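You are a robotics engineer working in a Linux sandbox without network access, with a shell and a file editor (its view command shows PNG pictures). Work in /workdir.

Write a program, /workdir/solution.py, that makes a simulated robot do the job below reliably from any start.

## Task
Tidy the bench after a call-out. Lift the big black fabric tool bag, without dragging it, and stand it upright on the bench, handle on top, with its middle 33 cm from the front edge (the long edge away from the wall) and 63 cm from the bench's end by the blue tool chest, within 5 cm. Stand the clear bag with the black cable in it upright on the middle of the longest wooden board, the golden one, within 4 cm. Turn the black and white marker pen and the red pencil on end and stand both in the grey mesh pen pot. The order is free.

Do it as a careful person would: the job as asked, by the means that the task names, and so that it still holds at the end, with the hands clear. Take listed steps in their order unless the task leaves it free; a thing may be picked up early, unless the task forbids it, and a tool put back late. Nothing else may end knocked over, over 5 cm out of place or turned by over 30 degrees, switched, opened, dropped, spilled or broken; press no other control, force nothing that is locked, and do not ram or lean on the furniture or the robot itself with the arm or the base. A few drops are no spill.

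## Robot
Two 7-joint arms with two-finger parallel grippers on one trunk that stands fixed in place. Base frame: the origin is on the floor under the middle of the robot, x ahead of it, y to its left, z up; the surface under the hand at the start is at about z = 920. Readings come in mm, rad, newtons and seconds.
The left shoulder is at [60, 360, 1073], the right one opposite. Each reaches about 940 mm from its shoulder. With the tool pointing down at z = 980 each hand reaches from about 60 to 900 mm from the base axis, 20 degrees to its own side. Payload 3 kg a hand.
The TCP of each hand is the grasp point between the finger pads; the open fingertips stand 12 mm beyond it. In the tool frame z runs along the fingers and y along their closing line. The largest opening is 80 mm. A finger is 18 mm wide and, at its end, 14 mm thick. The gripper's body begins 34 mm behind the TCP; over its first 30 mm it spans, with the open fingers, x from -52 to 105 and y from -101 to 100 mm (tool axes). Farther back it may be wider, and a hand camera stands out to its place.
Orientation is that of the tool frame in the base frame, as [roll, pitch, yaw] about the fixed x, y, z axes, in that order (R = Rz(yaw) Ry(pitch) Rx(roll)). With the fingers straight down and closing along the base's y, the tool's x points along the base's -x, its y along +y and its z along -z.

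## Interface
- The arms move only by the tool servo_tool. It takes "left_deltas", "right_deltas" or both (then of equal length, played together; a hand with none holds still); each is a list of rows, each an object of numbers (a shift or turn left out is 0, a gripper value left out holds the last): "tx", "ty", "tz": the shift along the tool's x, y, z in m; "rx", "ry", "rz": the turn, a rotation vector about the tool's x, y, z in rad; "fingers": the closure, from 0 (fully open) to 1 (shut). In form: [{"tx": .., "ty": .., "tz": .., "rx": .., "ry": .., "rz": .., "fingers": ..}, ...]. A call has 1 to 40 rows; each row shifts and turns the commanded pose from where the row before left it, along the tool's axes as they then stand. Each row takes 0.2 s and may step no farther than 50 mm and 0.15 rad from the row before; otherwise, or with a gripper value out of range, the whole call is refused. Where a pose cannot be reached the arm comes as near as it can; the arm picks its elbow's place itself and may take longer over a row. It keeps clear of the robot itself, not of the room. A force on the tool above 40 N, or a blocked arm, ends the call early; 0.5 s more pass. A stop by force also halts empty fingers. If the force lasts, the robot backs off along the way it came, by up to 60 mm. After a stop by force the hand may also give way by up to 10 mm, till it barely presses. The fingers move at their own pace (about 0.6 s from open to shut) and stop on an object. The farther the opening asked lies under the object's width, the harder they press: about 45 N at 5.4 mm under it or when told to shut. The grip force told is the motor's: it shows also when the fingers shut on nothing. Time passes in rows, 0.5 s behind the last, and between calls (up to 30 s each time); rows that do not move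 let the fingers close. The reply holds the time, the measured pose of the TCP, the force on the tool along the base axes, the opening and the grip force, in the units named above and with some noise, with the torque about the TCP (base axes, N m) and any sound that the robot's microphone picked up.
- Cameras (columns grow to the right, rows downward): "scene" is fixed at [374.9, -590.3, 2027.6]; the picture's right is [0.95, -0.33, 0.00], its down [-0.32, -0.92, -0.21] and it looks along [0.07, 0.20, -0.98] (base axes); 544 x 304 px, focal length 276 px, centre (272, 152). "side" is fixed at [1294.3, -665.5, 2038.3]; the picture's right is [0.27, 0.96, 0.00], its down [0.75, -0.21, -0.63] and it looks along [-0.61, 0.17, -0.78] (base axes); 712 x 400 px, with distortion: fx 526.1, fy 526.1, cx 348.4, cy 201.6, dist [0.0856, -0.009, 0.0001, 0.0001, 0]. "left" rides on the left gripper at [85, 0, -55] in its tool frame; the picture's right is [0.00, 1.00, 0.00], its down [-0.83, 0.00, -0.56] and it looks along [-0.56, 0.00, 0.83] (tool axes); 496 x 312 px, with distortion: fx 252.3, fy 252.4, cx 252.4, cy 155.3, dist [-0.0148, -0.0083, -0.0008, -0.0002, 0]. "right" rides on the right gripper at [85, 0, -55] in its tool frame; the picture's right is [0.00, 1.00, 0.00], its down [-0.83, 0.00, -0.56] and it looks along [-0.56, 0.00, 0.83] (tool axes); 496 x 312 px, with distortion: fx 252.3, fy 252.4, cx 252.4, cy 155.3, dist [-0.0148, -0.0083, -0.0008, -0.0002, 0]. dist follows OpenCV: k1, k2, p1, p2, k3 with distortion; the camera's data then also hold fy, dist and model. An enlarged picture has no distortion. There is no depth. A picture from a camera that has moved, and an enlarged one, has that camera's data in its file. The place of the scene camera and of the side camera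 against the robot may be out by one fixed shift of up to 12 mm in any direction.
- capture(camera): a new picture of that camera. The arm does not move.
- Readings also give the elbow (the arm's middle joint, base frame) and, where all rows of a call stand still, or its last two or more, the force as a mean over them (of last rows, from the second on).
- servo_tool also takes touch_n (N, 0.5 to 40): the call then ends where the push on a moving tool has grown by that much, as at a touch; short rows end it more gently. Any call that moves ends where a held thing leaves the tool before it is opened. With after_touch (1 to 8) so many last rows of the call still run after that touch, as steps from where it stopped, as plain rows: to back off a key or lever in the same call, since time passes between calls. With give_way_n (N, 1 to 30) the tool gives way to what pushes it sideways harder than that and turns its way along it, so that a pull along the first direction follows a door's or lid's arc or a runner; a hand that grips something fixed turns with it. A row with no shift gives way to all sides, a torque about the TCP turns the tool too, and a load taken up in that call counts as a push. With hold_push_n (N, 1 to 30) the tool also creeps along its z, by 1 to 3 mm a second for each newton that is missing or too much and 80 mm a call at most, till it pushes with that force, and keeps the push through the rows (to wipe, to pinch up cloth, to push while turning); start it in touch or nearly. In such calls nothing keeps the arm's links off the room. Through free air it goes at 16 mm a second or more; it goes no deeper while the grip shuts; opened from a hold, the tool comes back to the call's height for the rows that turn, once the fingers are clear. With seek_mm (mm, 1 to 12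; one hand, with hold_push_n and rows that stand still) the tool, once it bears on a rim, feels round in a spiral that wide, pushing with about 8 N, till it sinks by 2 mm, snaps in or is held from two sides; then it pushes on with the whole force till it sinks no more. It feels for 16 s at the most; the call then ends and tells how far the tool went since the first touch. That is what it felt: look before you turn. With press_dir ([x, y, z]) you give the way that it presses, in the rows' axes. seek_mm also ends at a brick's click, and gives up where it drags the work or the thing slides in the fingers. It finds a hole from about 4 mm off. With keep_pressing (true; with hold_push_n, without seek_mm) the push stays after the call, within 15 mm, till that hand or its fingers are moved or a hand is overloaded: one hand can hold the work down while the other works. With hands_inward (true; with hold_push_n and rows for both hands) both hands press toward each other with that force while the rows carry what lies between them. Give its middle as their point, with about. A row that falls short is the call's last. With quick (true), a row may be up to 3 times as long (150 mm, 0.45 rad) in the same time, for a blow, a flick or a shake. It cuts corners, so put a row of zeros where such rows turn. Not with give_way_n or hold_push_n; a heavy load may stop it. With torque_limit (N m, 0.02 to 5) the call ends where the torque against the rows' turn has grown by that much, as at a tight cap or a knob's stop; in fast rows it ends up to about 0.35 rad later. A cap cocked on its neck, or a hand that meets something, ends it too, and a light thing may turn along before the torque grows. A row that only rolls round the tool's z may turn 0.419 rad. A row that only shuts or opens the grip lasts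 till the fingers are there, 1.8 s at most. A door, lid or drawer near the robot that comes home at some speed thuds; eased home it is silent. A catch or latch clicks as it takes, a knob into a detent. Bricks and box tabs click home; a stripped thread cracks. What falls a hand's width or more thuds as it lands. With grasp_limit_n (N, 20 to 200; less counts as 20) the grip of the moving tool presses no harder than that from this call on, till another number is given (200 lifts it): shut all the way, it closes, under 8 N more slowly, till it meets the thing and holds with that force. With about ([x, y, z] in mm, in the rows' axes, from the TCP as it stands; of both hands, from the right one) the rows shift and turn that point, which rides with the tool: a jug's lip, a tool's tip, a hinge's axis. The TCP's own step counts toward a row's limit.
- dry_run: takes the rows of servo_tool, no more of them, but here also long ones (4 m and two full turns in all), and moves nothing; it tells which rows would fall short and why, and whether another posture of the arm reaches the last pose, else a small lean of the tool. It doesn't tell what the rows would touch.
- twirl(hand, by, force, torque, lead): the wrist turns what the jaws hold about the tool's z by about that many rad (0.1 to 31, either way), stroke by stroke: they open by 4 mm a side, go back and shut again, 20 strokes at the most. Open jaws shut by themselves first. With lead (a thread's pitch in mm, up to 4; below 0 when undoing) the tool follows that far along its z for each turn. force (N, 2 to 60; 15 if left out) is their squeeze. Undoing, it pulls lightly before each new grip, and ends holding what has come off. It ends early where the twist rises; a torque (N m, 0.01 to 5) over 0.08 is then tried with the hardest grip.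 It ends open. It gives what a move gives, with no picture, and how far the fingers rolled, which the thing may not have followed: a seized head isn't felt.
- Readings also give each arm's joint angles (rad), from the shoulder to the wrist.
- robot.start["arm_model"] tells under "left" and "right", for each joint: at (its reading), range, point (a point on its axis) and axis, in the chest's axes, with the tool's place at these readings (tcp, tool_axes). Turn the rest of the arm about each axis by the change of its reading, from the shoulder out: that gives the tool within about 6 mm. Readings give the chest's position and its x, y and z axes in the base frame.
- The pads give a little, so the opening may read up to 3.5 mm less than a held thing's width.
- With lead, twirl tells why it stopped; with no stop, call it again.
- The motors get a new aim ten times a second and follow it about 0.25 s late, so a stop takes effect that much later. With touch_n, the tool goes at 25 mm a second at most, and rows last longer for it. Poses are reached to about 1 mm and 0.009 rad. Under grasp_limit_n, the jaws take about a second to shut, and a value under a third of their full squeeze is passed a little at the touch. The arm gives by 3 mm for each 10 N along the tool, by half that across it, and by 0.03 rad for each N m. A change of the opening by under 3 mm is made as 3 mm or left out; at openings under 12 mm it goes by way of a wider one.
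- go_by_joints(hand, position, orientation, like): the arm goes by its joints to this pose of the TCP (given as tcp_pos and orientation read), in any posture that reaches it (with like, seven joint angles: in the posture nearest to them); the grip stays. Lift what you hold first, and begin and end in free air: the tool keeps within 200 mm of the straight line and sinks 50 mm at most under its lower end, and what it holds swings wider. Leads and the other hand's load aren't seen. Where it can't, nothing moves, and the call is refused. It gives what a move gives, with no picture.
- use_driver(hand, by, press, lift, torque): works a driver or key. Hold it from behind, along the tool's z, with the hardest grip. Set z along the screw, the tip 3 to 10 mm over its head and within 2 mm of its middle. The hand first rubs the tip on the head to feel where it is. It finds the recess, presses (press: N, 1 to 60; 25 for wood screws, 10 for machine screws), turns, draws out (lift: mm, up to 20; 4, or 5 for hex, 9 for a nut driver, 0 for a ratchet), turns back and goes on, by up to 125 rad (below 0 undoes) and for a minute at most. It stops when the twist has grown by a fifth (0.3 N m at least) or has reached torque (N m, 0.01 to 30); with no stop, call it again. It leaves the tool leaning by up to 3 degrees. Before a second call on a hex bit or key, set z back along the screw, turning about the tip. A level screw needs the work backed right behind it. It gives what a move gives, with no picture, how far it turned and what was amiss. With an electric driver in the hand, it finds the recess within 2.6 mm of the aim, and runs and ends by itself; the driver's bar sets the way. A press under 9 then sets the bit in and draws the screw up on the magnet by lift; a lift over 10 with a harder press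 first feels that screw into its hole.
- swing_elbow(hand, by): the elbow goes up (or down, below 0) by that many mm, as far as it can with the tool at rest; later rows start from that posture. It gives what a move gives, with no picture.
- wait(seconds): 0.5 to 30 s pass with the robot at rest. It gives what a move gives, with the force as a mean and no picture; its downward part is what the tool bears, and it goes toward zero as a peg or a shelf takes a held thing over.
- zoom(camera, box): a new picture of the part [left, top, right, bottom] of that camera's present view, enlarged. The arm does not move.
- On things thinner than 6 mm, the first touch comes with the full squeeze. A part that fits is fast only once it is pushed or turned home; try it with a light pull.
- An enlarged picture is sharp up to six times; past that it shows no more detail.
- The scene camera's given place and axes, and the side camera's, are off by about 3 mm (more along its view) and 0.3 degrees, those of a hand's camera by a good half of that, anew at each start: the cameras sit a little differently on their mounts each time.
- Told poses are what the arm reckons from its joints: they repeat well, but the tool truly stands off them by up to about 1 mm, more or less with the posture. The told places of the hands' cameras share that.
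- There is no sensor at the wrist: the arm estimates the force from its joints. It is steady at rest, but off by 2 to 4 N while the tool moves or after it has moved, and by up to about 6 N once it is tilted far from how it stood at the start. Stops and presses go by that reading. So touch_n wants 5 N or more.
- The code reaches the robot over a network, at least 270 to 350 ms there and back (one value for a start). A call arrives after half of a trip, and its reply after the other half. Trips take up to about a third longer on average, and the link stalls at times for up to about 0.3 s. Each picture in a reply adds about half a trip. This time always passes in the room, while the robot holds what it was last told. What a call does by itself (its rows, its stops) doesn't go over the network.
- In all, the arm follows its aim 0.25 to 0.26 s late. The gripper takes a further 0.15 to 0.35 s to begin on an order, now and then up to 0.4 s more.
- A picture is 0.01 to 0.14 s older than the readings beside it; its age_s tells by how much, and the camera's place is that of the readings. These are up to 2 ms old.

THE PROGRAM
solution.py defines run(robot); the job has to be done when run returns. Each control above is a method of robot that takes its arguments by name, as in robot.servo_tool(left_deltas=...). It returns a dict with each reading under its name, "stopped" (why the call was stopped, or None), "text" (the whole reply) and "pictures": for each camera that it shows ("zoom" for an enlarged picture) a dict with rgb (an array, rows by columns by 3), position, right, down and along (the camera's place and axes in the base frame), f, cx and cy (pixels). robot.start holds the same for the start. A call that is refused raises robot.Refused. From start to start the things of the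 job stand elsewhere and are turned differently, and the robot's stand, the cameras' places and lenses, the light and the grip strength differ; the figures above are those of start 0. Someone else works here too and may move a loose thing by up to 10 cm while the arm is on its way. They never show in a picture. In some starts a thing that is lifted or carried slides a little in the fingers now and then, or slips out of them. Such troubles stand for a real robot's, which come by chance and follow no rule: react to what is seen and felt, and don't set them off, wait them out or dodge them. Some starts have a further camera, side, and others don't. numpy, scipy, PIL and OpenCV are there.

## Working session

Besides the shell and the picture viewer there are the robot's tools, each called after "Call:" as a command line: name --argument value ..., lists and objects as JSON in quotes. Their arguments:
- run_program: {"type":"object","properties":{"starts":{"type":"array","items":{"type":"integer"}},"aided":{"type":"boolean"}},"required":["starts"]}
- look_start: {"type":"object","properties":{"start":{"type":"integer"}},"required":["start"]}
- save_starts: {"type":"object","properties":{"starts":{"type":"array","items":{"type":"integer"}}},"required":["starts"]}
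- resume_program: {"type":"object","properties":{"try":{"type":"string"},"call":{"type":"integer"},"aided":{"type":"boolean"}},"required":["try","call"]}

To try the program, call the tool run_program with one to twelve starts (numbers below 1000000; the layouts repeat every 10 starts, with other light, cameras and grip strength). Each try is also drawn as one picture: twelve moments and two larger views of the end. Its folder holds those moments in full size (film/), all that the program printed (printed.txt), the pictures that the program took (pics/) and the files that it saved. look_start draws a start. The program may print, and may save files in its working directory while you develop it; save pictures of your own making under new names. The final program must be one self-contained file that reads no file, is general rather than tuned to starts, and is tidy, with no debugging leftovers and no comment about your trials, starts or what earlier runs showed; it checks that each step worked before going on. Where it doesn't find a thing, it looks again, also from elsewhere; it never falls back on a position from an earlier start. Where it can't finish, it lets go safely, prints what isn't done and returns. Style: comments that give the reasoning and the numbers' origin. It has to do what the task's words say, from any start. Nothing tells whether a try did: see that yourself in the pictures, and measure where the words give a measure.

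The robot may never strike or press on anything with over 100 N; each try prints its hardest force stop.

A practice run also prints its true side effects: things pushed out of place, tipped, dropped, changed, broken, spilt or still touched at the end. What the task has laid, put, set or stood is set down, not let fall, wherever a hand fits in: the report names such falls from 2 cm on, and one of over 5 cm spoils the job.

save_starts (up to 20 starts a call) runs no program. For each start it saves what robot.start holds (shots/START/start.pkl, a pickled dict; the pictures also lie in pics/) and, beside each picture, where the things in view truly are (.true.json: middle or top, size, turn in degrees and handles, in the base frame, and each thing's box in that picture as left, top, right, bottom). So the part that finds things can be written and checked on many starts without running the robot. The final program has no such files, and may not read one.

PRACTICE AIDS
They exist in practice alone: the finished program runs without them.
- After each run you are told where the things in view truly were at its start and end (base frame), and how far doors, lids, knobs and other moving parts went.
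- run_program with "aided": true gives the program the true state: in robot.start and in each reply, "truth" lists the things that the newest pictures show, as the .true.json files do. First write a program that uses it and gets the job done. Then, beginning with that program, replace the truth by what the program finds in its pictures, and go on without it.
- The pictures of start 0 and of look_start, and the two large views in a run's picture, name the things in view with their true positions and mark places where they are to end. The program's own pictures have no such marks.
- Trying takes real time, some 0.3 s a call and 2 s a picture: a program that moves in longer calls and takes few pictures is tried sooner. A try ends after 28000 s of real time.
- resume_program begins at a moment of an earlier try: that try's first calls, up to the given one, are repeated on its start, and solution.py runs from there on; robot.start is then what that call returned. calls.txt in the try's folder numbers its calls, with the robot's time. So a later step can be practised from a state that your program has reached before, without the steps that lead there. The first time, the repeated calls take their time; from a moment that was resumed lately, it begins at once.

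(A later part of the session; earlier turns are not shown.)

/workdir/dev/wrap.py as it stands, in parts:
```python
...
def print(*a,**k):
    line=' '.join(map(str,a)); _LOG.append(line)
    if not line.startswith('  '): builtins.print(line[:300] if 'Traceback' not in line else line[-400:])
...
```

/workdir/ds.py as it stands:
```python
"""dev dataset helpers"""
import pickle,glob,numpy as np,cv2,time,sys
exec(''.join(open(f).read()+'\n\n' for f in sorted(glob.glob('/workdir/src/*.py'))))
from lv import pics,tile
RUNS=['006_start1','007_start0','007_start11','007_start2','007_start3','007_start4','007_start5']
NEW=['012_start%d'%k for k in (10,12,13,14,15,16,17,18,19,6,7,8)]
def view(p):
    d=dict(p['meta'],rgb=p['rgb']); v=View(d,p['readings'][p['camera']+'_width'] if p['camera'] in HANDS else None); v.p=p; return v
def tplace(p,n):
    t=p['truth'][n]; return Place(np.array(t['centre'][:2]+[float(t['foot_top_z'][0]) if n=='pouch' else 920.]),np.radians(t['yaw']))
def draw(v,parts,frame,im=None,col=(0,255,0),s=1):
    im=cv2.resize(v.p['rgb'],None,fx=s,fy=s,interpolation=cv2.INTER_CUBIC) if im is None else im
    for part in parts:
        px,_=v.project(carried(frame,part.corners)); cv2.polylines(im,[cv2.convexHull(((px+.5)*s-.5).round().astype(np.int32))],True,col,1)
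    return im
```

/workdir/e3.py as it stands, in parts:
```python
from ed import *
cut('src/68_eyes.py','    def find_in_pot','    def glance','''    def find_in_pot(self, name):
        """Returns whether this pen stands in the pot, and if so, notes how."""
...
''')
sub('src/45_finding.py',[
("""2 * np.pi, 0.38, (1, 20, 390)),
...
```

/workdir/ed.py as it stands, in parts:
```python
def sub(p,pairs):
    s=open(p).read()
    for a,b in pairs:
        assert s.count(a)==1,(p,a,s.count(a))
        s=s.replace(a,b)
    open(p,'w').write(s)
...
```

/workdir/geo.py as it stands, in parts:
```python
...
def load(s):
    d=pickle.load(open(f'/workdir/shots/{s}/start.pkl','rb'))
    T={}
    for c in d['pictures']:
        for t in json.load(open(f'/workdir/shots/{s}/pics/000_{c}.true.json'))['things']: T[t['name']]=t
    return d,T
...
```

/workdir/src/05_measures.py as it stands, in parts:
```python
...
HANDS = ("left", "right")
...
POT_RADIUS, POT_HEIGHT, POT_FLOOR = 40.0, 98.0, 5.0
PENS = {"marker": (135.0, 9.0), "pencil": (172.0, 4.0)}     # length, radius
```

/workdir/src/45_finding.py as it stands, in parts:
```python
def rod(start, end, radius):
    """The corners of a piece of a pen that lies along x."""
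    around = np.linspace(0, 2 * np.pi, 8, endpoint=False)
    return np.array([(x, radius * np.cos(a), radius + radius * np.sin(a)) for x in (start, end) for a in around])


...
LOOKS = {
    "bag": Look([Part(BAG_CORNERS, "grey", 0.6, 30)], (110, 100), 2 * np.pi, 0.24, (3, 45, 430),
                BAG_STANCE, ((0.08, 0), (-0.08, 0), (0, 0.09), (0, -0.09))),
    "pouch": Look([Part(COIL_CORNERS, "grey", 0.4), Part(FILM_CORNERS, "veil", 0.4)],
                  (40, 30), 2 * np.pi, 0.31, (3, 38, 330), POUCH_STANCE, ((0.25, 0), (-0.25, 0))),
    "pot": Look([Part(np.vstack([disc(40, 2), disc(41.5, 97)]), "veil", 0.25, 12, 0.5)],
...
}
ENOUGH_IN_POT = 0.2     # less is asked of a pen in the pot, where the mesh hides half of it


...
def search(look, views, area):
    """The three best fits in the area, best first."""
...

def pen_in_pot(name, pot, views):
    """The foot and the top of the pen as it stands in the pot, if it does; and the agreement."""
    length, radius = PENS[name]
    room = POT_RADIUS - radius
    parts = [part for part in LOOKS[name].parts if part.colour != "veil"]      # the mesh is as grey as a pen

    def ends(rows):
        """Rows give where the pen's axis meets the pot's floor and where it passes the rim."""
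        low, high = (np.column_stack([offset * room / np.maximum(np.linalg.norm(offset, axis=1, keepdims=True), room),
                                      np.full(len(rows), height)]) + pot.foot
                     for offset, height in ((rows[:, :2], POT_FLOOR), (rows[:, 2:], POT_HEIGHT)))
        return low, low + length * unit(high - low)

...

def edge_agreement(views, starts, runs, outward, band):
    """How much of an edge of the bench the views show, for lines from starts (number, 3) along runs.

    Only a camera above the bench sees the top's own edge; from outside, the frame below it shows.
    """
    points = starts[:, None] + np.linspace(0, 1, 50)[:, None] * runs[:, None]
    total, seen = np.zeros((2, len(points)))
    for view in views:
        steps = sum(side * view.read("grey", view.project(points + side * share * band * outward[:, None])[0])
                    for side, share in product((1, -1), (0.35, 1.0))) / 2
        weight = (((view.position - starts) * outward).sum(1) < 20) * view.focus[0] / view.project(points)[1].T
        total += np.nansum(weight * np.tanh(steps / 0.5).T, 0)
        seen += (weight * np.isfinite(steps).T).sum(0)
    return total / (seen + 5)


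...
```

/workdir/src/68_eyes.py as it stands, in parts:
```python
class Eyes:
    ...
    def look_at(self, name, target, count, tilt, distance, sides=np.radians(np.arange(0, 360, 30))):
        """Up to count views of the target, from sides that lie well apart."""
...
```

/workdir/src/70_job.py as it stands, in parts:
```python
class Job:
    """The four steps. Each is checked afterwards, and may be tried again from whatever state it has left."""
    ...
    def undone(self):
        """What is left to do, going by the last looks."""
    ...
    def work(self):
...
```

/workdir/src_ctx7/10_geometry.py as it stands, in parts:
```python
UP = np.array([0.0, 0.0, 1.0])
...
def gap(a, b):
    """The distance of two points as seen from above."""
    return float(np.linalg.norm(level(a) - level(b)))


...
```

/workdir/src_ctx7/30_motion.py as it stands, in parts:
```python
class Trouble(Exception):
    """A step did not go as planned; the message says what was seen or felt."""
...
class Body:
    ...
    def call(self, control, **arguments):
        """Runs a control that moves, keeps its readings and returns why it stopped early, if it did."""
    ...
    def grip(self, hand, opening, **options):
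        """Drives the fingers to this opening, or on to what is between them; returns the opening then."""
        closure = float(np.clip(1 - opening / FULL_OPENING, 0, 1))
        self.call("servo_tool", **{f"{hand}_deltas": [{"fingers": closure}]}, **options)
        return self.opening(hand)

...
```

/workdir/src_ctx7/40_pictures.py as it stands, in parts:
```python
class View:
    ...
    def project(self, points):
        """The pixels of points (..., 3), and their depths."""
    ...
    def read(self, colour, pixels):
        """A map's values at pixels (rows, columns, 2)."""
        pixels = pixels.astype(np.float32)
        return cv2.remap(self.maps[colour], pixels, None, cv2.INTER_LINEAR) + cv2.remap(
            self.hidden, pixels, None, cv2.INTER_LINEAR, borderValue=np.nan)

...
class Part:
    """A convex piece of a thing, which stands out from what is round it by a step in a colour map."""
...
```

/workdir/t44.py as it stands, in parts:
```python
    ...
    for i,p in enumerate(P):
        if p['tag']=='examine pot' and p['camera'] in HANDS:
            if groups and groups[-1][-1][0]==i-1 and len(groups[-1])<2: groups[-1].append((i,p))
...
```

```bash
cd /workdir; python - <<'E'
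import glob,re
for r in sorted(glob.glob('runs/0[123]*/full.txt')):
    if int(r[5:8])<17: continue
    ls=open(r).read().split('\n')
    for i,l in enumerate(ls):
        m=re.search(r'pen_in_pot (\w+) s(-?[\d.]+)',l)
        if m and float(m[2])<0.3: print(r[5:-9],l.strip()[:70],'|', ls[i+1].strip()[:60] if 'pen_in_pot' in ls[i+1] else '')
E
```

```text
017_start21 pen_in_pot marker s0.29 err [-5. -2. -3.] true off 16 | 
017_start21 pen_in_pot pencil s0.26 err [1. 2. 0.] true off 28 | 
017_start21 pen_in_pot marker s0.25 err [-8. -4. -5.] true off 16 | 
017_start22 pen_in_pot marker s0.22 err [-4.  9. -1.] true off 20 | 
017_start25 pen_in_pot marker s0.28 err [-10.  -1.   1.] true off 5 | 
017_start25 pen_in_pot marker s0.26 err [ 1.  1. -1.] true off 5 | 
017_start3 pen_in_pot marker s0.24 err [ 7. -8. -5.] true off 19 | 
017_start7 pen_in_pot marker s0.26 err [-3. -9. -5.] true off 14 | 
019_start14 pen_in_pot marker s0.21 err [-17.  -6.  -3.] true off 21 | 
019_start2 pen_in_pot marker s0.26 err [-9.  2. -3.] true off 18 | 
019_start21 pen_in_pot marker s0.28 err [-8. -2. -4.] true off 15 | 
019_start5 pen_in_pot marker s0.17 err [-12. -12.   0.] true off 14 | 
019_start5 pen_in_pot marker s0.16 err [-7. -0. -0.] true off 15 | 
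019_start7 pen_in_pot marker s0.27 err [-4. -3. -3.] true off 14 | 
019_start7 pen_in_pot marker s0.28 err [-2. -8. -5.] true off 13 | 
020_start9 pen_in_pot marker s0.22 err [11.  0. -0.] true off 22 | 
021_start33 pen_in_pot pencil s0.06 err [  7. -56.  78.] true off 59 | pen_in_pot pencil s0.03 err [-33. -66.  71.] true off 59
021_start33 pen_in_pot pencil s0.03 err [-33. -66.  71.] true off 59 | 
021_start41 pen_in_pot pencil s0.28 err [10.  6.  5.] true off 17 | 
021_start42 pen_in_pot marker s0.23 err [ 0.  7. -2.] true off 14 | 
021_start46 pen_in_pot marker s0.25 err [ 7. 12. -3.] true off 17 | 
021_start46 pen_in_pot marker s0.26 err [14.  9. -1.] true off 15 | 
021_start46 pen_in_pot marker s0.25 err [13.  9. -1.] true off 16 | 
021_start5 pen_in_pot marker s0.15 err [-3. -1. -1.] true off 16 | pen_in_pot marker s0.21 err [-10.  -0.  -0.] true off 16
021_start5 pen_in_pot marker s0.21 err [-10.  -0.  -0.] true off 16 | 
031_start52 pen_in_pot marker s0.27 err [-3.  9. -1.] true off 18 | 
031_start55 pen_in_pot marker s0.16 err [-10.  -8.  -0.] true off 18 | pen_in_pot marker s0.25 err [-2. -1. -2.] true off 18
031_start55 pen_in_pot marker s0.25 err [-2. -1. -2.] true off 18 | 
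031_start58 pen_in_pot marker s0.26 err [-7.  6. -6.] true off 17 | 
031_start59 pen_in_pot marker s0.17 err [-18.  17.  -7.] true off 17 | pen_in_pot marker s0.15 err [-17.  17.  -7.] true off 17
031_start59 pen_in_pot marker s0.15 err [-17.  17.  -7.] true off 17 | 
031_start59 pen_in_pot marker s0.18 err [-16.  15.  -7.] true off 14 | pen_in_pot marker s0.28 err [-7. -0.  1.] true off 14
031_start59 pen_in_pot marker s0.28 err [-7. -0.  1.] true off 14 | 
```

```bash
cd /workdir; grep -n -B3 -A3 'pen_in_pot marker' runs/031_start59/full.txt | cut -c1-150 | tail -42; cat > t45.py <<'E'
from ds import *
ims=[]
for r,calls in (('031_start59',None),):
    L=pickle.load(open(f'runs/{r}/log.pkl','rb'))
    for p in L['pics']:
        if p['camera'] in HANDS and p['tag']=='examine pot' and int(sys.argv[1])<p['call']<int(sys.argv[2]):
            p=dict(p,rgb=cv2.imdecode(p['png'],1)); v=view(p); pot=tplace(p,'pot'); c=v.project(pot.foot+80*UP)[0].astype(int)
            im=np.pad(p['rgb'],((80,80),(80,80),(0,0)))[c[1]+10:c[1]+150,c[0]+10:c[0]+150]; im=cv2.resize(im,None,fx=2,fy=2,interpolation=cv2.INTER_CUBIC)
            cv2.putText(im,str(p['call']),(5,15),0,.5,(255,255,0)); ims.append(im)
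while len(ims)%5: ims.append(ims[0]*0)
cv2.imwrite('v/pot59.png',np.vstack([np.hstack(ims[i:i+5]) for i in range(0,len(ims),5)])[:560,:,::-1])
E
python t45.py 240 400
```

```text
46-  c204 glance pot [-0,3,0° s0.54]
47-  ~ call 207 servo_tool: marker moved [11. -8. -3.] to [425.0, -158.0, 989.0] yaw 131.0->138.0 tilt 68 hand dist 50 t=542.5
48-  c215 examine pot guess[0,4,0° s0.70] -> ok [-1,4,0° s0.79] n=2
49:  pen_in_pot marker s0.41 err [-9. -3. -0.] true off 16
50-  c220 begin pencil right 35.0 merit 0.93 t=570
51-  c222 glance pencil [5,-0,0° s0.72]
52-  c224 glance pencil [4,-0,0° s0.78]
--
63-  c269 examine board guess[1,-2,-0° s0.58] -> ok [-0,1,-0° s0.61] n=2
64-  c280 examine pouch guess[2,0,2° s0.51] -> ok [2,-2,-1° s0.53] n=3
65-  c284 examine pot guess[-1,-0,0° s0.81] -> ok [2,-0,0° s0.84] n=2
66:  pen_in_pot marker s0.17 err [-18.  17.  -7.] true off 17
67:  pen_in_pot marker s0.15 err [-17.  17.  -7.] true off 17
68-  c306 survey
69-  c310 examine marker guess[219,-1060,131° s0.23] -> NO [229,-1060,136° s0.20] n=0
70-  c312 examine marker guess[249,-784,135° s0.13] -> NO [415,-804,125° s0.17] n=0
--
74-  c347 examine marker guess[-515,-20,-114° s0.16] -> NO [-588,-91,59° s0.18] n=0
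75-  c354 examine marker guess[224,-753,139° s0.16] -> NO [125,-784,-163° s0.13] n=0
76-  c358 examine pot guess[2,-0,0° s0.84] -> ok [-1,-0,0° s0.84] n=2
77:  pen_in_pot marker s0.18 err [-16.  15.  -7.] true off 14
78:  pen_in_pot marker s0.28 err [-7. -0.  1.] true off 14
79-  c371 examine pot guess[-1,-0,0° s0.84] -> ok [0,0,0° s0.79] n=2
80-  pen_in_pot pencil s0.52 err [-2. -0.  0.] true off 18
81-All is done.
```

View /workdir/v/pot59.png

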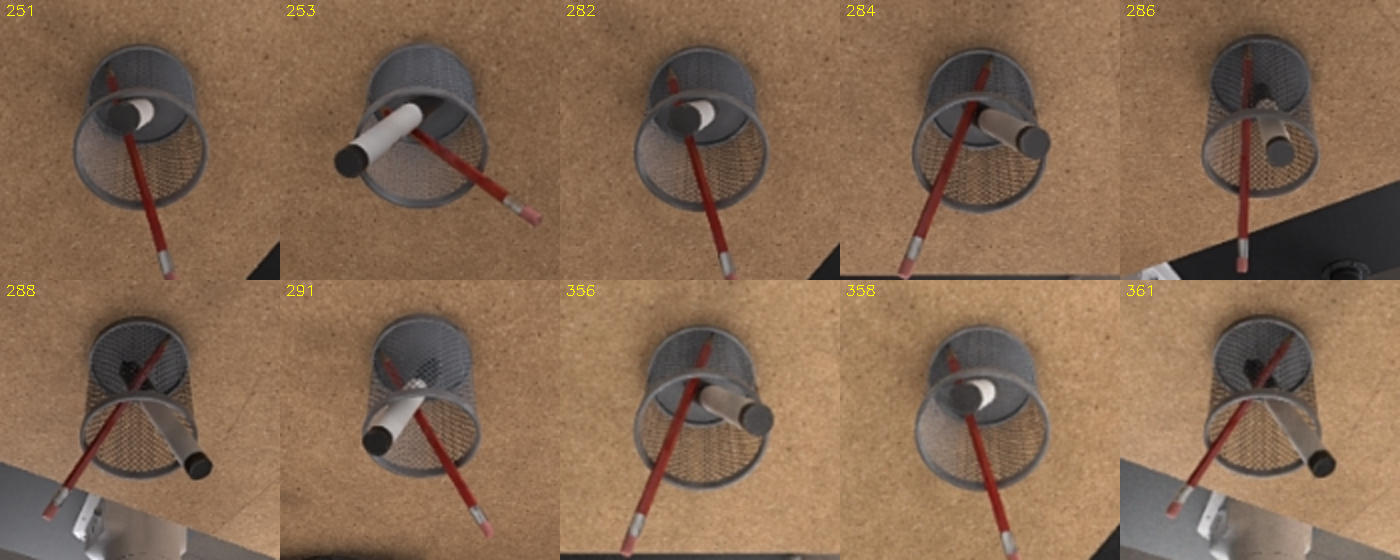

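```bash
cd /workdir; cat > t46.py <<'E'
"""marker in pot variants"""
from ds import *
base=LOOKS['marker'].parts
VAR={'old':base,'plug':base+[Part(rod(-68,-60,8.3),'black',0.6,8,0.7)],'plug2':base+[Part(rod(-68,-61,7.5),'black',0.6,6,1.0)]}
res={}
runs=sorted(glob.glob('runs/031_*/log.pkl')+glob.glob('runs/021_*/log.pkl')+glob.glob('runs/019_*/log.pkl'))[int(sys.argv[1])::2]
for r in runs:
    L=pickle.load(open(r,'rb')); P=L['pics']; groups=[]
    for i,p in enumerate(P):
        if p['tag']=='examine pot' and p['camera'] in HANDS:
            if groups and groups[-1][-1][0]==i-1 and len(groups[-1])<2: groups[-1].append((i,p))
            else: groups.append([(i,p)])
    for g in groups:
        if len(g)<2: continue
        ps=[dict(p,rgb=cv2.imdecode(p['png'],1)) for _,p in g]; T=ps[-1]['truth']; pot=tplace(ps[-1],'pot'); vs=[view(p) for p in ps]
        inside={n:gap(T[n]['centre'],pot.foot)<35 and T[n]['centre'][2]<1010 for n in PENS}
        for k,parts in VAR.items():
            LOOKS['marker'].parts=parts; e,s=pen_in_pot('marker',pot,vs)
            res.setdefault((k,bool(inside['marker'])),[]).append((round(s,2),int(np.linalg.norm((e[0]+e[1])/2-T['marker']['centre']))))
for k,v in res.items(): print(k,len(v),[a for a,b in sorted(v)[::1 if k[1] else -1][:10]],'err',np.percentile([b for a,b in v],[50,90,100]) if k[1] else '')
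E
(timeout 570 python t46.py 0 > o1.txt & timeout 570 python t46.py 1 > o2.txt; wait); cat o1.txt o2.txt
```

```text
('old', False) 20 [0.12, 0.12, 0.1, 0.1, 0.09, 0.09, 0.09, 0.09, 0.08, 0.08] err 
('plug', False) 20 [0.07, 0.07, 0.07, 0.07, 0.07, 0.07, 0.06, 0.06, 0.06, 0.06] err 
('plug2', False) 20 [0.08, 0.08, 0.07, 0.07, 0.06, 0.06, 0.06, 0.06, 0.06, 0.06] err 
('old', True) 75 [0.15, 0.17, 0.17, 0.17, 0.18, 0.19, 0.21, 0.21, 0.22, 0.24] err [ 5. 10. 36.]
('plug', True) 75 [0.09, 0.11, 0.12, 0.12, 0.13, 0.13, 0.14, 0.15, 0.15, 0.16] err [ 5.  11.6 16. ]
('plug2', True) 75 [0.09, 0.11, 0.11, 0.12, 0.12, 0.13, 0.15, 0.15, 0.16, 0.16] err [ 5.  13.2 18. ]
('old', False) 18 [0.14, 0.11, 0.11, 0.1, 0.1, 0.1, 0.1, 0.1, 0.09, 0.09] err 
('plug', False) 18 [0.1, 0.09, 0.08, 0.08, 0.07, 0.07, 0.06, 0.06, 0.06, 0.06] err 
('plug2', False) 18 [0.11, 0.1, 0.08, 0.07, 0.07, 0.06, 0.06, 0.06, 0.06, 0.06] err 
('old', True) 76 [0.15, 0.15, 0.15, 0.16, 0.16, 0.17, 0.18, 0.18, 0.18, 0.18] err [ 6. 14. 34.]
('plug', True) 76 [0.11, 0.12, 0.12, 0.13, 0.13, 0.13, 0.14, 0.14, 0.14, 0.15] err [ 5.5 15.  32. ]
('plug2', True) 76 [0.11, 0.11, 0.11, 0.12, 0.12, 0.13, 0.14, 0.14, 0.14, 0.14] err [ 6. 14. 32.]
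```

```bash
cd /workdir; cat > t47.py <<'E'
from ds import *
rows=[]
L=pickle.load(open('runs/031_start59/log.pkl','rb'))
for p in L['pics']:
    if p['camera'] in HANDS and p['call'] in (282,284,286,288,291):
        p=dict(p,rgb=cv2.imdecode(p['png'],1)); v=view(p); pot=tplace(p,'pot'); c=v.project(pot.foot+80*UP)[0].astype(int)
        def crop(a): return cv2.resize(np.pad(a,((80,80),(80,80),(0,0)))[c[1]+20:c[1]+140,c[0]+20:c[0]+140],None,fx=2,fy=2,interpolation=cv2.INTER_CUBIC)
        col=[crop(p['rgb'])]
        for m,s in (('white',.3),('veil',.5)):
            a=v.maps[m]; a=np.clip(128+(a-np.median(a))/s*64,0,255).astype(np.uint8); col.append(crop(np.dstack([a]*3)))
        rows.append(np.vstack(col))
cv2.imwrite('v/pot59b.png',np.hstack(rows)[:,:,::-1]); print(p['truth']['marker'])
E
python t47.py
```

```text
{'name': 'marker pen', 'centre': [424.0, -159.0, 989.0], 'size': [135.0, 20.0, 18.0], 'yaw': 137.0, 'tilt': 68, 'foot_top_z': [923.0, 1055.0]}
```

View /workdir/v/pot59b.png

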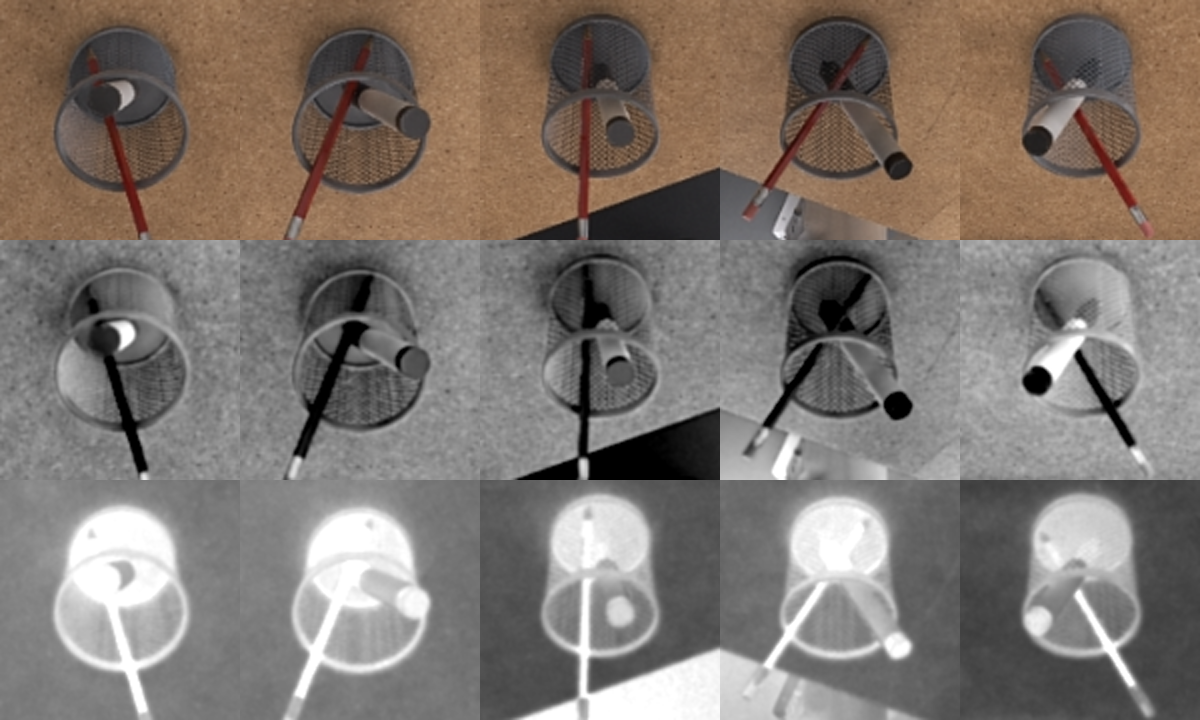

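```bash
cd /workdir; cat > t46.py <<'E'
"""marker in pot variants"""
from ds import *
base=LOOKS['marker'].parts
src=open('src/45_finding.py').read(); src=src[src.index('def pen_in_pot'):src.index('def edge_agreement')].replace('if part.colour != "veil"','')
exec(src)
W,B=base[1:]
VAR={'plugv':[W,B,Part(rod(-68,-64,8.3),'veil',0.5,8,1.0)],'plugg':[W,B,Part(rod(-68,-64,8.3),'grey',0.4,8,1.0)],'only':[Part(rod(-68,-64,8.3),'veil',0.5,8,1.0)],'Wv':[W,Part(rod(-68,-64,8.3),'veil',0.5,8,1.0)]}
res={}
runs=sorted(glob.glob('runs/031_*/log.pkl')+glob.glob('runs/021_*/log.pkl')+glob.glob('runs/019_*/log.pkl'))[int(sys.argv[1])::2]
for r in runs:
    L=pickle.load(open(r,'rb')); P=L['pics']; groups=[]
    for i,p in enumerate(P):
        if p['tag']=='examine pot' and p['camera'] in HANDS:
            if groups and groups[-1][-1][0]==i-1 and len(groups[-1])<2: groups[-1].append((i,p))
            else: groups.append([(i,p)])
    for g in groups:
        if len(g)<2: continue
        ps=[dict(p,rgb=cv2.imdecode(p['png'],1)) for _,p in g]; T=ps[-1]['truth']; pot=tplace(ps[-1],'pot'); vs=[view(p) for p in ps]
        inside={n:gap(T[n]['centre'],pot.foot)<35 and T[n]['centre'][2]<1010 for n in PENS}
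        for k,parts in VAR.items():
            LOOKS['marker'].parts=parts; e,s=pen_in_pot('marker',pot,vs)
            res.setdefault((k,bool(inside['marker'])),[]).append((round(s,2),int(np.linalg.norm((e[0]+e[1])/2-T['marker']['centre']))))
for k,v in sorted(res.items()): print(k,len(v),[a for a,b in sorted(v)[::1 if k[1] else -1][:10]],'err',np.percentile([b for a,b in v],[50,90,100]) if k[1] else '')
E
(timeout 570 python t46.py 0 > o1.txt & timeout 570 python t46.py 1 > o2.txt; wait); cat o1.txt o2.txt
```

```text
(no output)
```

```bash
cd /workdir; export OMP_NUM_THREADS=1 OPENBLAS_NUM_THREADS=1; sed -i "s/runs=sorted(glob.glob('runs\/031_\*\/log.pkl')+glob.glob('runs\/021_\*\/log.pkl')+glob.glob('runs\/019_\*\/log.pkl'))/cv2.setNumThreads(1); runs=[f'runs\/{r}\/log.pkl' for r in '031_start59 031_start55 021_start5 019_start5 019_start14 020_start9 021_start42 021_start46 031_start58 031_start52 031_start57 031_start50'.split()]/" t46.py; (timeout 570 python t46.py 0 > o1.txt & timeout 570 python t46.py 1 > o2.txt; wait); cat o1.txt o2.txt
```

```text
('Wv', False) 9 [0.21, 0.17, 0.13, 0.13, 0.13, 0.11, 0.1, 0.09, 0.09] err 
('Wv', True) 31 [0.16, 0.17, 0.17, 0.17, 0.18, 0.21, 0.21, 0.22, 0.22, 0.22] err [ 8. 19. 30.]
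('only', False) 9 [0.43, 0.38, 0.23, 0.22, 0.21, 0.19, 0.18, 0.17, 0.15] err 
('only', True) 31 [0.31, 0.34, 0.35, 0.36, 0.36, 0.38, 0.39, 0.41, 0.41, 0.42] err [13. 33. 35.]
('plugg', False) 9 [0.15, 0.11, 0.1, 0.1, 0.09, 0.08, 0.08, 0.08, 0.07] err 
('plugg', True) 31 [0.13, 0.13, 0.16, 0.17, 0.17, 0.17, 0.17, 0.18, 0.19, 0.22] err [ 5. 13. 22.]
('plugv', False) 9 [0.14, 0.11, 0.1, 0.09, 0.09, 0.08, 0.08, 0.07, 0.07] err 
('plugv', True) 31 [0.14, 0.14, 0.14, 0.14, 0.14, 0.15, 0.15, 0.16, 0.2, 0.2] err [ 6. 19. 33.]
('Wv', False) 10 [0.17, 0.17, 0.17, 0.16, 0.15, 0.14, 0.13, 0.13, 0.1, 0.1] err 
('Wv', True) 35 [0.18, 0.22, 0.22, 0.23, 0.24, 0.26, 0.28, 0.29, 0.29, 0.32] err [ 4.  11.6 16. ]
('only', False) 10 [0.36, 0.33, 0.33, 0.31, 0.31, 0.3, 0.3, 0.21, 0.17, 0.16] err 
('only', True) 35 [0.27, 0.3, 0.32, 0.33, 0.36, 0.42, 0.42, 0.44, 0.46, 0.47] err [11.  16.6 29. ]
('plugg', False) 10 [0.12, 0.12, 0.11, 0.11, 0.1, 0.1, 0.1, 0.1, 0.08, 0.08] err 
('plugg', True) 35 [0.18, 0.19, 0.19, 0.2, 0.2, 0.21, 0.23, 0.23, 0.23, 0.24] err [ 5.  10.6 15. ]
('plugv', False) 10 [0.12, 0.11, 0.11, 0.11, 0.1, 0.1, 0.09, 0.09, 0.08, 0.08] err 
('plugv', True) 35 [0.12, 0.13, 0.14, 0.14, 0.15, 0.15, 0.17, 0.19, 0.19, 0.22] err [ 5. 11. 16.]
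```

```bash
cd /workdir; python - <<'E'
from ed import *
sub('src/45_finding.py',[("ENOUGH_IN_POT = 0.2     # less is asked of a pen in the pot, where the mesh hides half of it\n",
 "ENOUGH_IN_POT = {\"marker\": 0.19, \"pencil\": 0.25}    # less is asked there, for the mesh hides half of a pen\n")])
s=open('src/68_eyes.py').read().replace('ENOUGH_IN_POT','ENOUGH_IN_POT[name]'); open('src/68_eyes.py','w').write(s)
E
cat > dev/x11.py <<'E'
def experiment(robot):
    job=Job(robot); L,body=job.layout,job.body; rng=np.random.default_rng(); S=dict(drop=1,five=0)
    glide=body.glide
    def dropping(hand,frames,step=25.0,turn=0.1,**o):
        if S['drop'] and body.holding and step==4 and turn==0.03:
            S['drop']-=1; glide(hand,frames[:rng.choice([3,4])],step,turn,**o)
            body.holding=None; body.grip(hand,30); body.call('wait',seconds=1); t=robot.T['bag']
            raise Trouble(f"mimic drop: tilt {t['tilt']}")
        return glide(hand,frames,step,turn,**o)
    body.glide=dropping
    def five():
        pot=L.places['pot']; robot.tag='five'
        job.eyes.look_at('pot',pot.foot+48*UP,2,25,350); job.eyes.look_at('pot',pot.foot+POT_HEIGHT*UP,3,45,350)
    order=job.order; job.order=lambda:sorted(order(),key=lambda n:n=='marker')
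    pot_pen=job.pot_pen
    def pp(name):
        if S['five']<2: S['five']+=1; five()
        pot_pen(name)
    job.pot_pen=pp
    job.work(); five(); print('undone',job.undone())
E
python exp.py dev/x11.py spy
```

```text
1971 lines
```

Call:
run_program --starts '[60,61,62,64,65,66,57,68]' --aided true

```text
start 60: the program ran to its end; ended at 874 s after 393 calls; force stops 0; side effects: none; picture: runs/032_start60/film.png
truly, at the start (base frame, mm): packed tool bag middle [466.0, -315.0, 1042.0], turned -93.0 degrees; bench wing top top [670.0, -170.0, 920.0], turned -90.0 degrees; bagged cable middle [534.0, -598.0, 1020.0], turned -64.0 degrees; oak sign board middle [740.0, -480.0, 929.0], turned -90.0 degrees; marker pen middle [249.0, -724.0, 929.0], turned 84.0 degrees; pen pot middle [493.0, -765.0, 969.0], turned -50.0 degrees; pencil middle [267.0, -497.0, 924.0], turned -64.0 degrees; sponge middle [525.0, 65.0, 936.0]; bench brush middle [635.0, 90.0, 959.0], turned -88.0 degrees
truly, at the end (base frame, mm): packed tool bag middle [496.0, -187.0, 1042.0], turned -90.0 degrees; bench wing top top [670.0, -170.0, 920.0], turned -90.0 degrees; bagged cable middle [740.0, -477.0, 1038.0], turned -75.0 degrees; oak sign board middle [740.0, -480.0, 929.0], turned -90.0 degrees; marker pen middle [487.0, -779.0, 990.0], turned 96.0 degrees; pen pot middle [493.0, -765.0, 969.0], turned -50.0 degrees; pencil middle [500.0, -782.0, 996.0], turned -94.0 degrees; spare collet middle [660.0, -730.0, 929.0], turned -90.0 degrees
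truly, parts that move: letter c key slides from 0 (shut) to 2 (open) mm: -0 at the start, -0 to -0 on the way, -0 at the end; spray bottle trigger turns from 0 (shut) to 20 (open) degrees: -0 at the start, -0 to -0 on the way, -0 at the end; letter f key slides from 0 (shut) to 2 (open) mm: -0 at the start, -0 to -0 on the way, -0 at the end; escape key slides from 0 (shut) to 2 (open) mm: -0 at the start, -0 to -0 on the way, -0 at the end
Trouble: mimic drop: tilt 0
Trouble: it has slipped out of the fingers
Trouble: it has slipped out of the fingers
Trouble: it has slipped out of the fingers
Trouble: no way to handle the pencil was found
undone []
END bag off 25 tilt 0 | pouch off 3 tilt 0 [938.0, 1138.0] | marker off 15 tilt 71 z [922.0, 1057.0] | pencil off 18 tilt 62 z [923.0, 1070.0] | calls 393 pics 113 t 873.0 real 1187

start 61: the program ran to its end; ended at 803 s after 331 calls; force stops 0; side effects: none; picture: runs/032_start61/film.png
truly, at the start (base frame, mm): packed tool bag middle [496.0, 348.0, 1042.0], turned -93.0 degrees; bench wing top top [720.0, 480.0, 920.0], turned -90.0 degrees; bagged cable middle [621.0, 71.0, 1020.0], turned -178.0 degrees; oak sign board middle [790.0, 170.0, 929.0], turned -90.0 degrees; marker pen middle [405.0, -65.0, 929.0], turned -10.0 degrees; pen pot middle [443.0, 98.0, 969.0], turned -4.0 degrees; pencil middle [301.0, 418.0, 924.0], turned 72.0 degrees; spare collet middle [710.0, -80.0, 929.0], turned -90.0 degrees; sponge middle [575.0, 715.0, 936.0]; bench brush middle [685.0, 740.0, 959.0], turned -88.0 degrees; straight router bit middle [790.0, -75.0, 955.0], turned -90.0 degrees
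truly, at the end (base frame, mm): packed tool bag middle [546.0, 467.0, 1042.0], turned -90.0 degrees; bench wing top top [720.0, 480.0, 920.0], turned -90.0 degrees; bagged cable middle [792.0, 170.0, 1038.0], turned -178.0 degrees; oak sign board middle [790.0, 170.0, 929.0], turned -90.0 degrees; marker pen middle [460.0, 101.0, 990.0], turned 8.0 degrees; pen pot middle [443.0, 98.0, 969.0], turned -4.0 degrees; pencil middle [350.0, 459.0, 924.0], turned 71.0 degrees; spare collet middle [710.0, -80.0, 929.0], turned -90.0 degrees; straight router bit middle [790.0, -75.0, 955.0], turned -90.0 degrees; v groove router bit middle [820.0, -75.0, 953.0], turned -90.0 degrees; cutter block middle [820.0, -75.0, 934.0], turned 0.0 degrees; ball nose router bit middle [850.0, -75.0, 952.0], turned -90.0 degrees
truly, parts that move: spray bottle trigger turns from 0 (shut) to 20 (open) degrees: -0 at the start, -0 to -0 on the way, -0 at the end
Trouble: mimic drop: tilt 0
Trouble: the pencil is no longer where it was seen
Trouble: no way to handle the pencil was found
Trouble: no way to handle the pencil was found
Trouble: no way to handle the pencil was found
undone ['pencil']
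END bag off 23 tilt 0 | pouch off 2 tilt 0 [938.0, 1138.0] | marker off 17 tilt 71 z [923.0, 1057.0] | pencil off 373 tilt 0 z [920.0, 928.0] | calls 331 pics 100 t 802.4 real 1184

start 62: the program ran to its end; ended at 759 s after 334 calls; force stops 0; side effects: none; picture: runs/032_start62/film.png
truly, at the start (base frame, mm): packed tool bag middle [489.0, 489.0, 1042.0], turned -45.0 degrees; bench wing top top [523.0, 778.0, 920.0], turned -45.0 degrees; bagged cable middle [615.0, 311.0, 1020.0], turned -82.0 degrees; oak sign board middle [792.0, 608.0, 929.0], turned -45.0 degrees; marker pen middle [526.0, 173.0, 929.0], turned -61.0 degrees; pen pot middle [694.0, 157.0, 969.0], turned 106.0 degrees; pencil middle [394.0, 294.0, 924.0], turned -82.0 degrees
truly, at the end (base frame, mm): packed tool bag middle [408.0, 640.0, 1042.0], turned -45.0 degrees; bench wing top top [523.0, 778.0, 920.0], turned -45.0 degrees; bagged cable middle [789.0, 613.0, 1038.0], turned -3.0 degrees; oak sign board middle [792.0, 608.0, 929.0], turned -45.0 degrees; marker pen middle [705.0, 144.0, 989.0], turned 77.0 degrees; pen pot middle [694.0, 157.0, 969.0], turned 106.0 degrees; pencil middle [688.0, 141.0, 996.0], turned -87.0 degrees
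truly, parts that move: spray bottle trigger turns from 0 (shut) to 20 (open) degrees: -0 at the start, -0 to -0 on the way, -0 at the end
Trouble: mimic drop: tilt 0
Trouble: the pencil is no longer where it was seen
undone []
END bag off 29 tilt 0 | pouch off 6 tilt 0 [938.0, 1138.0] | marker off 17 tilt 69 z [922.0, 1056.0] | pencil off 17 tilt 56 z [923.0, 1069.0] | calls 334 pics 86 t 758.5 real 1011

start 64: the program ran to its end; ended at 722 s after 305 calls; force stops 0; side effects: none; picture: runs/032_start64/film.png
truly, at the start (base frame, mm): packed tool bag middle [625.0, 311.0, 1042.0], turned -86.0 degrees; bench wing top top [820.0, 480.0, 920.0], turned -90.0 degrees; bagged cable middle [549.0, -110.0, 1020.0], turned -3.0 degrees; oak sign board middle [806.0, 55.0, 929.0], turned -6.0 degrees; marker pen middle [386.0, -67.0, 929.0], turned -77.0 degrees; pen pot middle [456.0, 67.0, 969.0], turned -107.0 degrees; pencil middle [390.0, 238.0, 924.0], turned -124.0 degrees
truly, at the end (base frame, mm): packed tool bag middle [643.0, 467.0, 1042.0], turned -90.0 degrees; bench wing top top [820.0, 480.0, 920.0], turned -90.0 degrees; bagged cable middle [807.0, 56.0, 1038.0], turned -23.0 degrees; oak sign board middle [806.0, 55.0, 929.0], turned -5.0 degrees; marker pen middle [470.0, 72.0, 989.0], turned -24.0 degrees; pen pot middle [456.0, 67.0, 969.0], turned -107.0 degrees; pencil middle [471.0, 57.0, 995.0], turned 177.0 degrees; spare collet middle [810.0, -80.0, 929.0], turned -90.0 degrees
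truly, parts that move: spray bottle trigger turns from 0 (shut) to 20 (open) degrees: -0 at the start, -0 to -0 on the way, -0 at the end
Trouble: mimic drop: tilt 0
undone []
END bag off 26 tilt 0 | pouch off 1 tilt 0 [938.0, 1138.0] | marker off 15 tilt 67 z [923.0, 1055.0] | pencil off 18 tilt 67 z [922.0, 1069.0] | calls 305 pics 80 t 721.2 real 969

start 65: the program ran to its end; ended at 2078 s after 810 calls; force stops 0; side effects: cable bag tipped; collet tipped; picture: runs/032_start65/film.png
truly, at the start (base frame, mm): packed tool bag middle [541.0, 50.0, 1042.0], turned -90.0 degrees; bench wing top top [770.0, 230.0, 920.0], turned -90.0 degrees; bagged cable middle [631.0, -308.0, 1020.0], turned 2.0 degrees; oak sign board middle [840.0, -80.0, 929.0], turned -90.0 degrees; marker pen middle [358.0, -84.0, 929.0], turned 67.0 degrees; pen pot middle [526.0, -169.0, 969.0], turned 142.0 degrees; pencil middle [371.0, 242.0, 924.0], turned 179.0 degrees; sponge middle [625.0, 465.0, 936.0]; bench brush middle [735.0, 490.0, 959.0], turned -88.0 degrees; spare collet middle [760.0, -330.0, 929.0], turned -90.0 degrees
truly, at the end (base frame, mm): packed tool bag middle [600.0, 221.0, 1042.0], turned -90.0 degrees; bench wing top top [770.0, 230.0, 920.0], turned -90.0 degrees; bagged cable middle [642.0, -283.0, 962.0], turned 17.0 degrees; oak sign board middle [840.0, -80.0, 929.0], turned -90.0 degrees; marker pen middle [511.0, -159.0, 990.0], turned 97.0 degrees; pen pot middle [526.0, -169.0, 969.0], turned 142.0 degrees; pencil middle [523.0, -153.0, 996.0], turned 111.0 degrees
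truly, parts that move: letter c key slides from 0 (shut) to 2 (open) mm: -0 at the start, -0 to -0 on the way, -0 at the end; spray bottle trigger turns from 0 (shut) to 20 (open) degrees: -0 at the start, -0 to -0 on the way, -0 at the end; escape key slides from 0 (shut) to 2 (open) mm: -0 at the start, -0 to -0 on the way, -0 at the end; letter f key slides from 0 (shut) to 2 (open) mm: -0 at the start, -0 to -0 on the way, -0 at the end; left arrow key slides from 0 (shut) to 2 (open) mm: -0 at the start, -0 to -0 on the way, -0 at the end; down arrow key slides from 0 (shut) to 2 (open) mm: -0 at the start, -0 to -0 on the way, -0 at the end; right arrow key slides from 0 (shut) to 2 (open) mm: -0 at the start, -0 to -0 on the way, -0 at the end; up arrow key slides from 0 (shut) to 2 (open) mm: -0 at the start, -0 to -0 on the way, -0 at the end
Trouble: mimic drop: tilt 0
Trouble: the pouch is sliding out of the fingers
Trouble: it has slipped out of the fingers
Trouble: no way to handle the pouch was found
Trouble: it has slipped out of the fingers
Trouble: the pencil is no longer where it was seen
Trouble: no way to handle the pouch was found
Trouble: the pouch is not to be seen
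Trouble: the pouch is not to be seen
Trouble: the pouch is not to be seen
undone ['pouch']
END bag off 17 tilt 0 | pouch off 284 tilt 90 [920.0, 1004.0] | marker off 18 tilt 69 z [923.0, 1057.0] | pencil off 16 tilt 55 z [923.0, 1069.0] | calls 810 pics 244 t 2077.2 real 2423

start 66: the program ran to its end; ended at 830 s after 345 calls; force stops 0; side effects: none; picture: runs/032_start66/film.png
truly, at the start (base frame, mm): packed tool bag middle [502.0, 155.0, 1042.0], turned -94.0 degrees; bench wing top top [720.0, 380.0, 920.0], turned -90.0 degrees; bagged cable middle [597.0, -109.0, 1020.0], turned -104.0 degrees; oak sign board middle [834.0, 100.0, 929.0], turned -85.0 degrees; marker pen middle [283.0, -219.0, 929.0], turned -22.0 degrees; pen pot middle [358.0, -103.0, 969.0], turned 146.0 degrees; pencil middle [307.0, 189.0, 924.0], turned 70.0 degrees; spare collet middle [710.0, -180.0, 929.0], turned -90.0 degrees; straight router bit middle [790.0, -175.0, 955.0], turned -90.0 degrees; v groove router bit middle [820.0, -175.0, 953.0], turned -90.0 degrees; cutter block middle [820.0, -175.0, 934.0], turned 0.0 degrees; ball nose router bit middle [850.0, -175.0, 952.0], turned -90.0 degrees; bench brush middle [685.0, 640.0, 959.0], turned -88.0 degrees
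truly, at the end (base frame, mm): packed tool bag middle [550.0, 367.0, 1042.0], turned -89.0 degrees; bench wing top top [720.0, 380.0, 920.0], turned -90.0 degrees; bagged cable middle [832.0, 104.0, 1038.0], turned -44.0 degrees; oak sign board middle [834.0, 100.0, 929.0], turned -85.0 degrees; marker pen middle [360.0, -121.0, 989.0], turned -141.0 degrees; pen pot middle [358.0, -103.0, 969.0], turned 146.0 degrees; pencil middle [346.0, -114.0, 995.0], turned 65.0 degrees; spare collet middle [710.0, -180.0, 929.0], turned -90.0 degrees; straight router bit middle [790.0, -175.0, 955.0], turned -90.0 degrees; v groove router bit middle [820.0, -175.0, 953.0], turned -90.0 degrees
truly, parts that move: spray bottle trigger turns from 0 (shut) to 20 (open) degrees: -0 at the start, -0 to -0 on the way, -0 at the end
Trouble: mimic drop: tilt 0
Trouble: no way to handle the marker was found
undone []
END bag off 20 tilt 0 | pouch off 4 tilt 0 [938.0, 1138.0] | marker off 18 tilt 69 z [923.0, 1056.0] | pencil off 16 tilt 56 z [922.0, 1068.0] | calls 345 pics 94 t 829.3 real 1148

start 57: the program ran to its end; ended at 775 s after 330 calls; force stops 0; side effects: none; picture: runs/032_start57/film.png
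truly, at the start (base frame, mm): packed tool bag middle [513.0, -290.0, 1042.0], turned -86.0 degrees; bench wing top top [670.0, -70.0, 920.0], turned -90.0 degrees; bagged cable middle [570.0, -584.0, 1020.0], turned -161.0 degrees; oak sign board middle [740.0, -380.0, 929.0], turned -90.0 degrees; marker pen middle [234.0, -655.0, 929.0], turned 7.0 degrees; pen pot middle [224.0, -559.0, 969.0], turned 155.0 degrees; pencil middle [308.0, -414.0, 924.0], turned -121.0 degrees; sponge middle [525.0, 165.0, 936.0]
truly, at the end (base frame, mm): packed tool bag middle [494.0, -87.0, 1042.0], turned -89.0 degrees; bench wing top top [670.0, -70.0, 920.0], turned -90.0 degrees; bagged cable middle [746.0, -378.0, 1038.0], turned -73.0 degrees; oak sign board middle [742.0, -381.0, 929.0], turned -91.0 degrees; marker pen middle [222.0, -542.0, 991.0], turned 59.0 degrees; pen pot middle [224.0, -559.0, 969.0], turned 155.0 degrees; pencil middle [234.0, -546.0, 995.0], turned -107.0 degrees; spare collet middle [660.0, -630.0, 929.0], turned -90.0 degrees
truly, parts that move: spray bottle trigger turns from 0 (shut) to 20 (open) degrees: -0 at the start, -0 to -0 on the way, -0 at the end
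Trouble: mimic drop: tilt 5
Trouble: it has slipped out of the fingers
Trouble: it has slipped out of the fingers
undone []
END bag off 27 tilt 0 | pouch off 5 tilt 0 [938.0, 1138.0] | marker off 17 tilt 75 z [922.0, 1059.0] | pencil off 16 tilt 55 z [922.0, 1068.0] | calls 330 pics 92 t 774.5 real 1069

start 68: the program ran to its end; ended at 744 s after 316 calls; force stops 0; side effects: none; picture: runs/032_start68/film.png
truly, at the start (base frame, mm): packed tool bag middle [647.0, 163.0, 1042.0], turned -94.0 degrees; bench wing top top [820.0, 280.0, 920.0], turned -90.0 degrees; bagged cable middle [595.0, -313.0, 1020.0], turned -129.0 degrees; oak sign board middle [890.0, -30.0, 929.0], turned -90.0 degrees; marker pen middle [406.0, -163.0, 929.0], turned 166.0 degrees; pen pot middle [583.0, -57.0, 969.0], turned 43.0 degrees; pencil middle [390.0, 307.0, 924.0], turned -129.0 degrees; spare collet middle [810.0, -280.0, 929.0], turned -90.0 degrees; straight router bit middle [890.0, -275.0, 955.0], turned -90.0 degrees; sponge middle [675.0, 515.0, 936.0]; v groove router bit middle [920.0, -275.0, 953.0], turned -90.0 degrees; bench brush middle [785.0, 540.0, 959.0], turned -88.0 degrees; cutter block middle [920.0, -275.0, 934.0], turned 0.0 degrees
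truly, at the end (base frame, mm): packed tool bag middle [644.0, 267.0, 1042.0], turned -90.0 degrees; bench wing top top [820.0, 280.0, 920.0], turned -90.0 degrees; bagged cable middle [877.0, -35.0, 1038.0], turned -129.0 degrees; oak sign board middle [890.0, -30.0, 929.0], turned -90.0 degrees; marker pen middle [580.0, -41.0, 990.0], turned -45.0 degrees; pen pot middle [583.0, -57.0, 969.0], turned 43.0 degrees; pencil middle [569.0, -46.0, 996.0], turned 127.0 degrees
truly, parts that move: spray bottle trigger turns from 0 (shut) to 20 (open) degrees: -0 at the start, -0 to -0 on the way, -0 at the end
Trouble: mimic drop: tilt 0
undone []
END bag off 25 tilt 0 | pouch off 14 tilt 0 [938.0, 1138.0] | marker off 16 tilt 69 z [923.0, 1056.0] | pencil off 18 tilt 64 z [923.0, 1070.0] | calls 316 pics 81 t 743.5 real 1020
```

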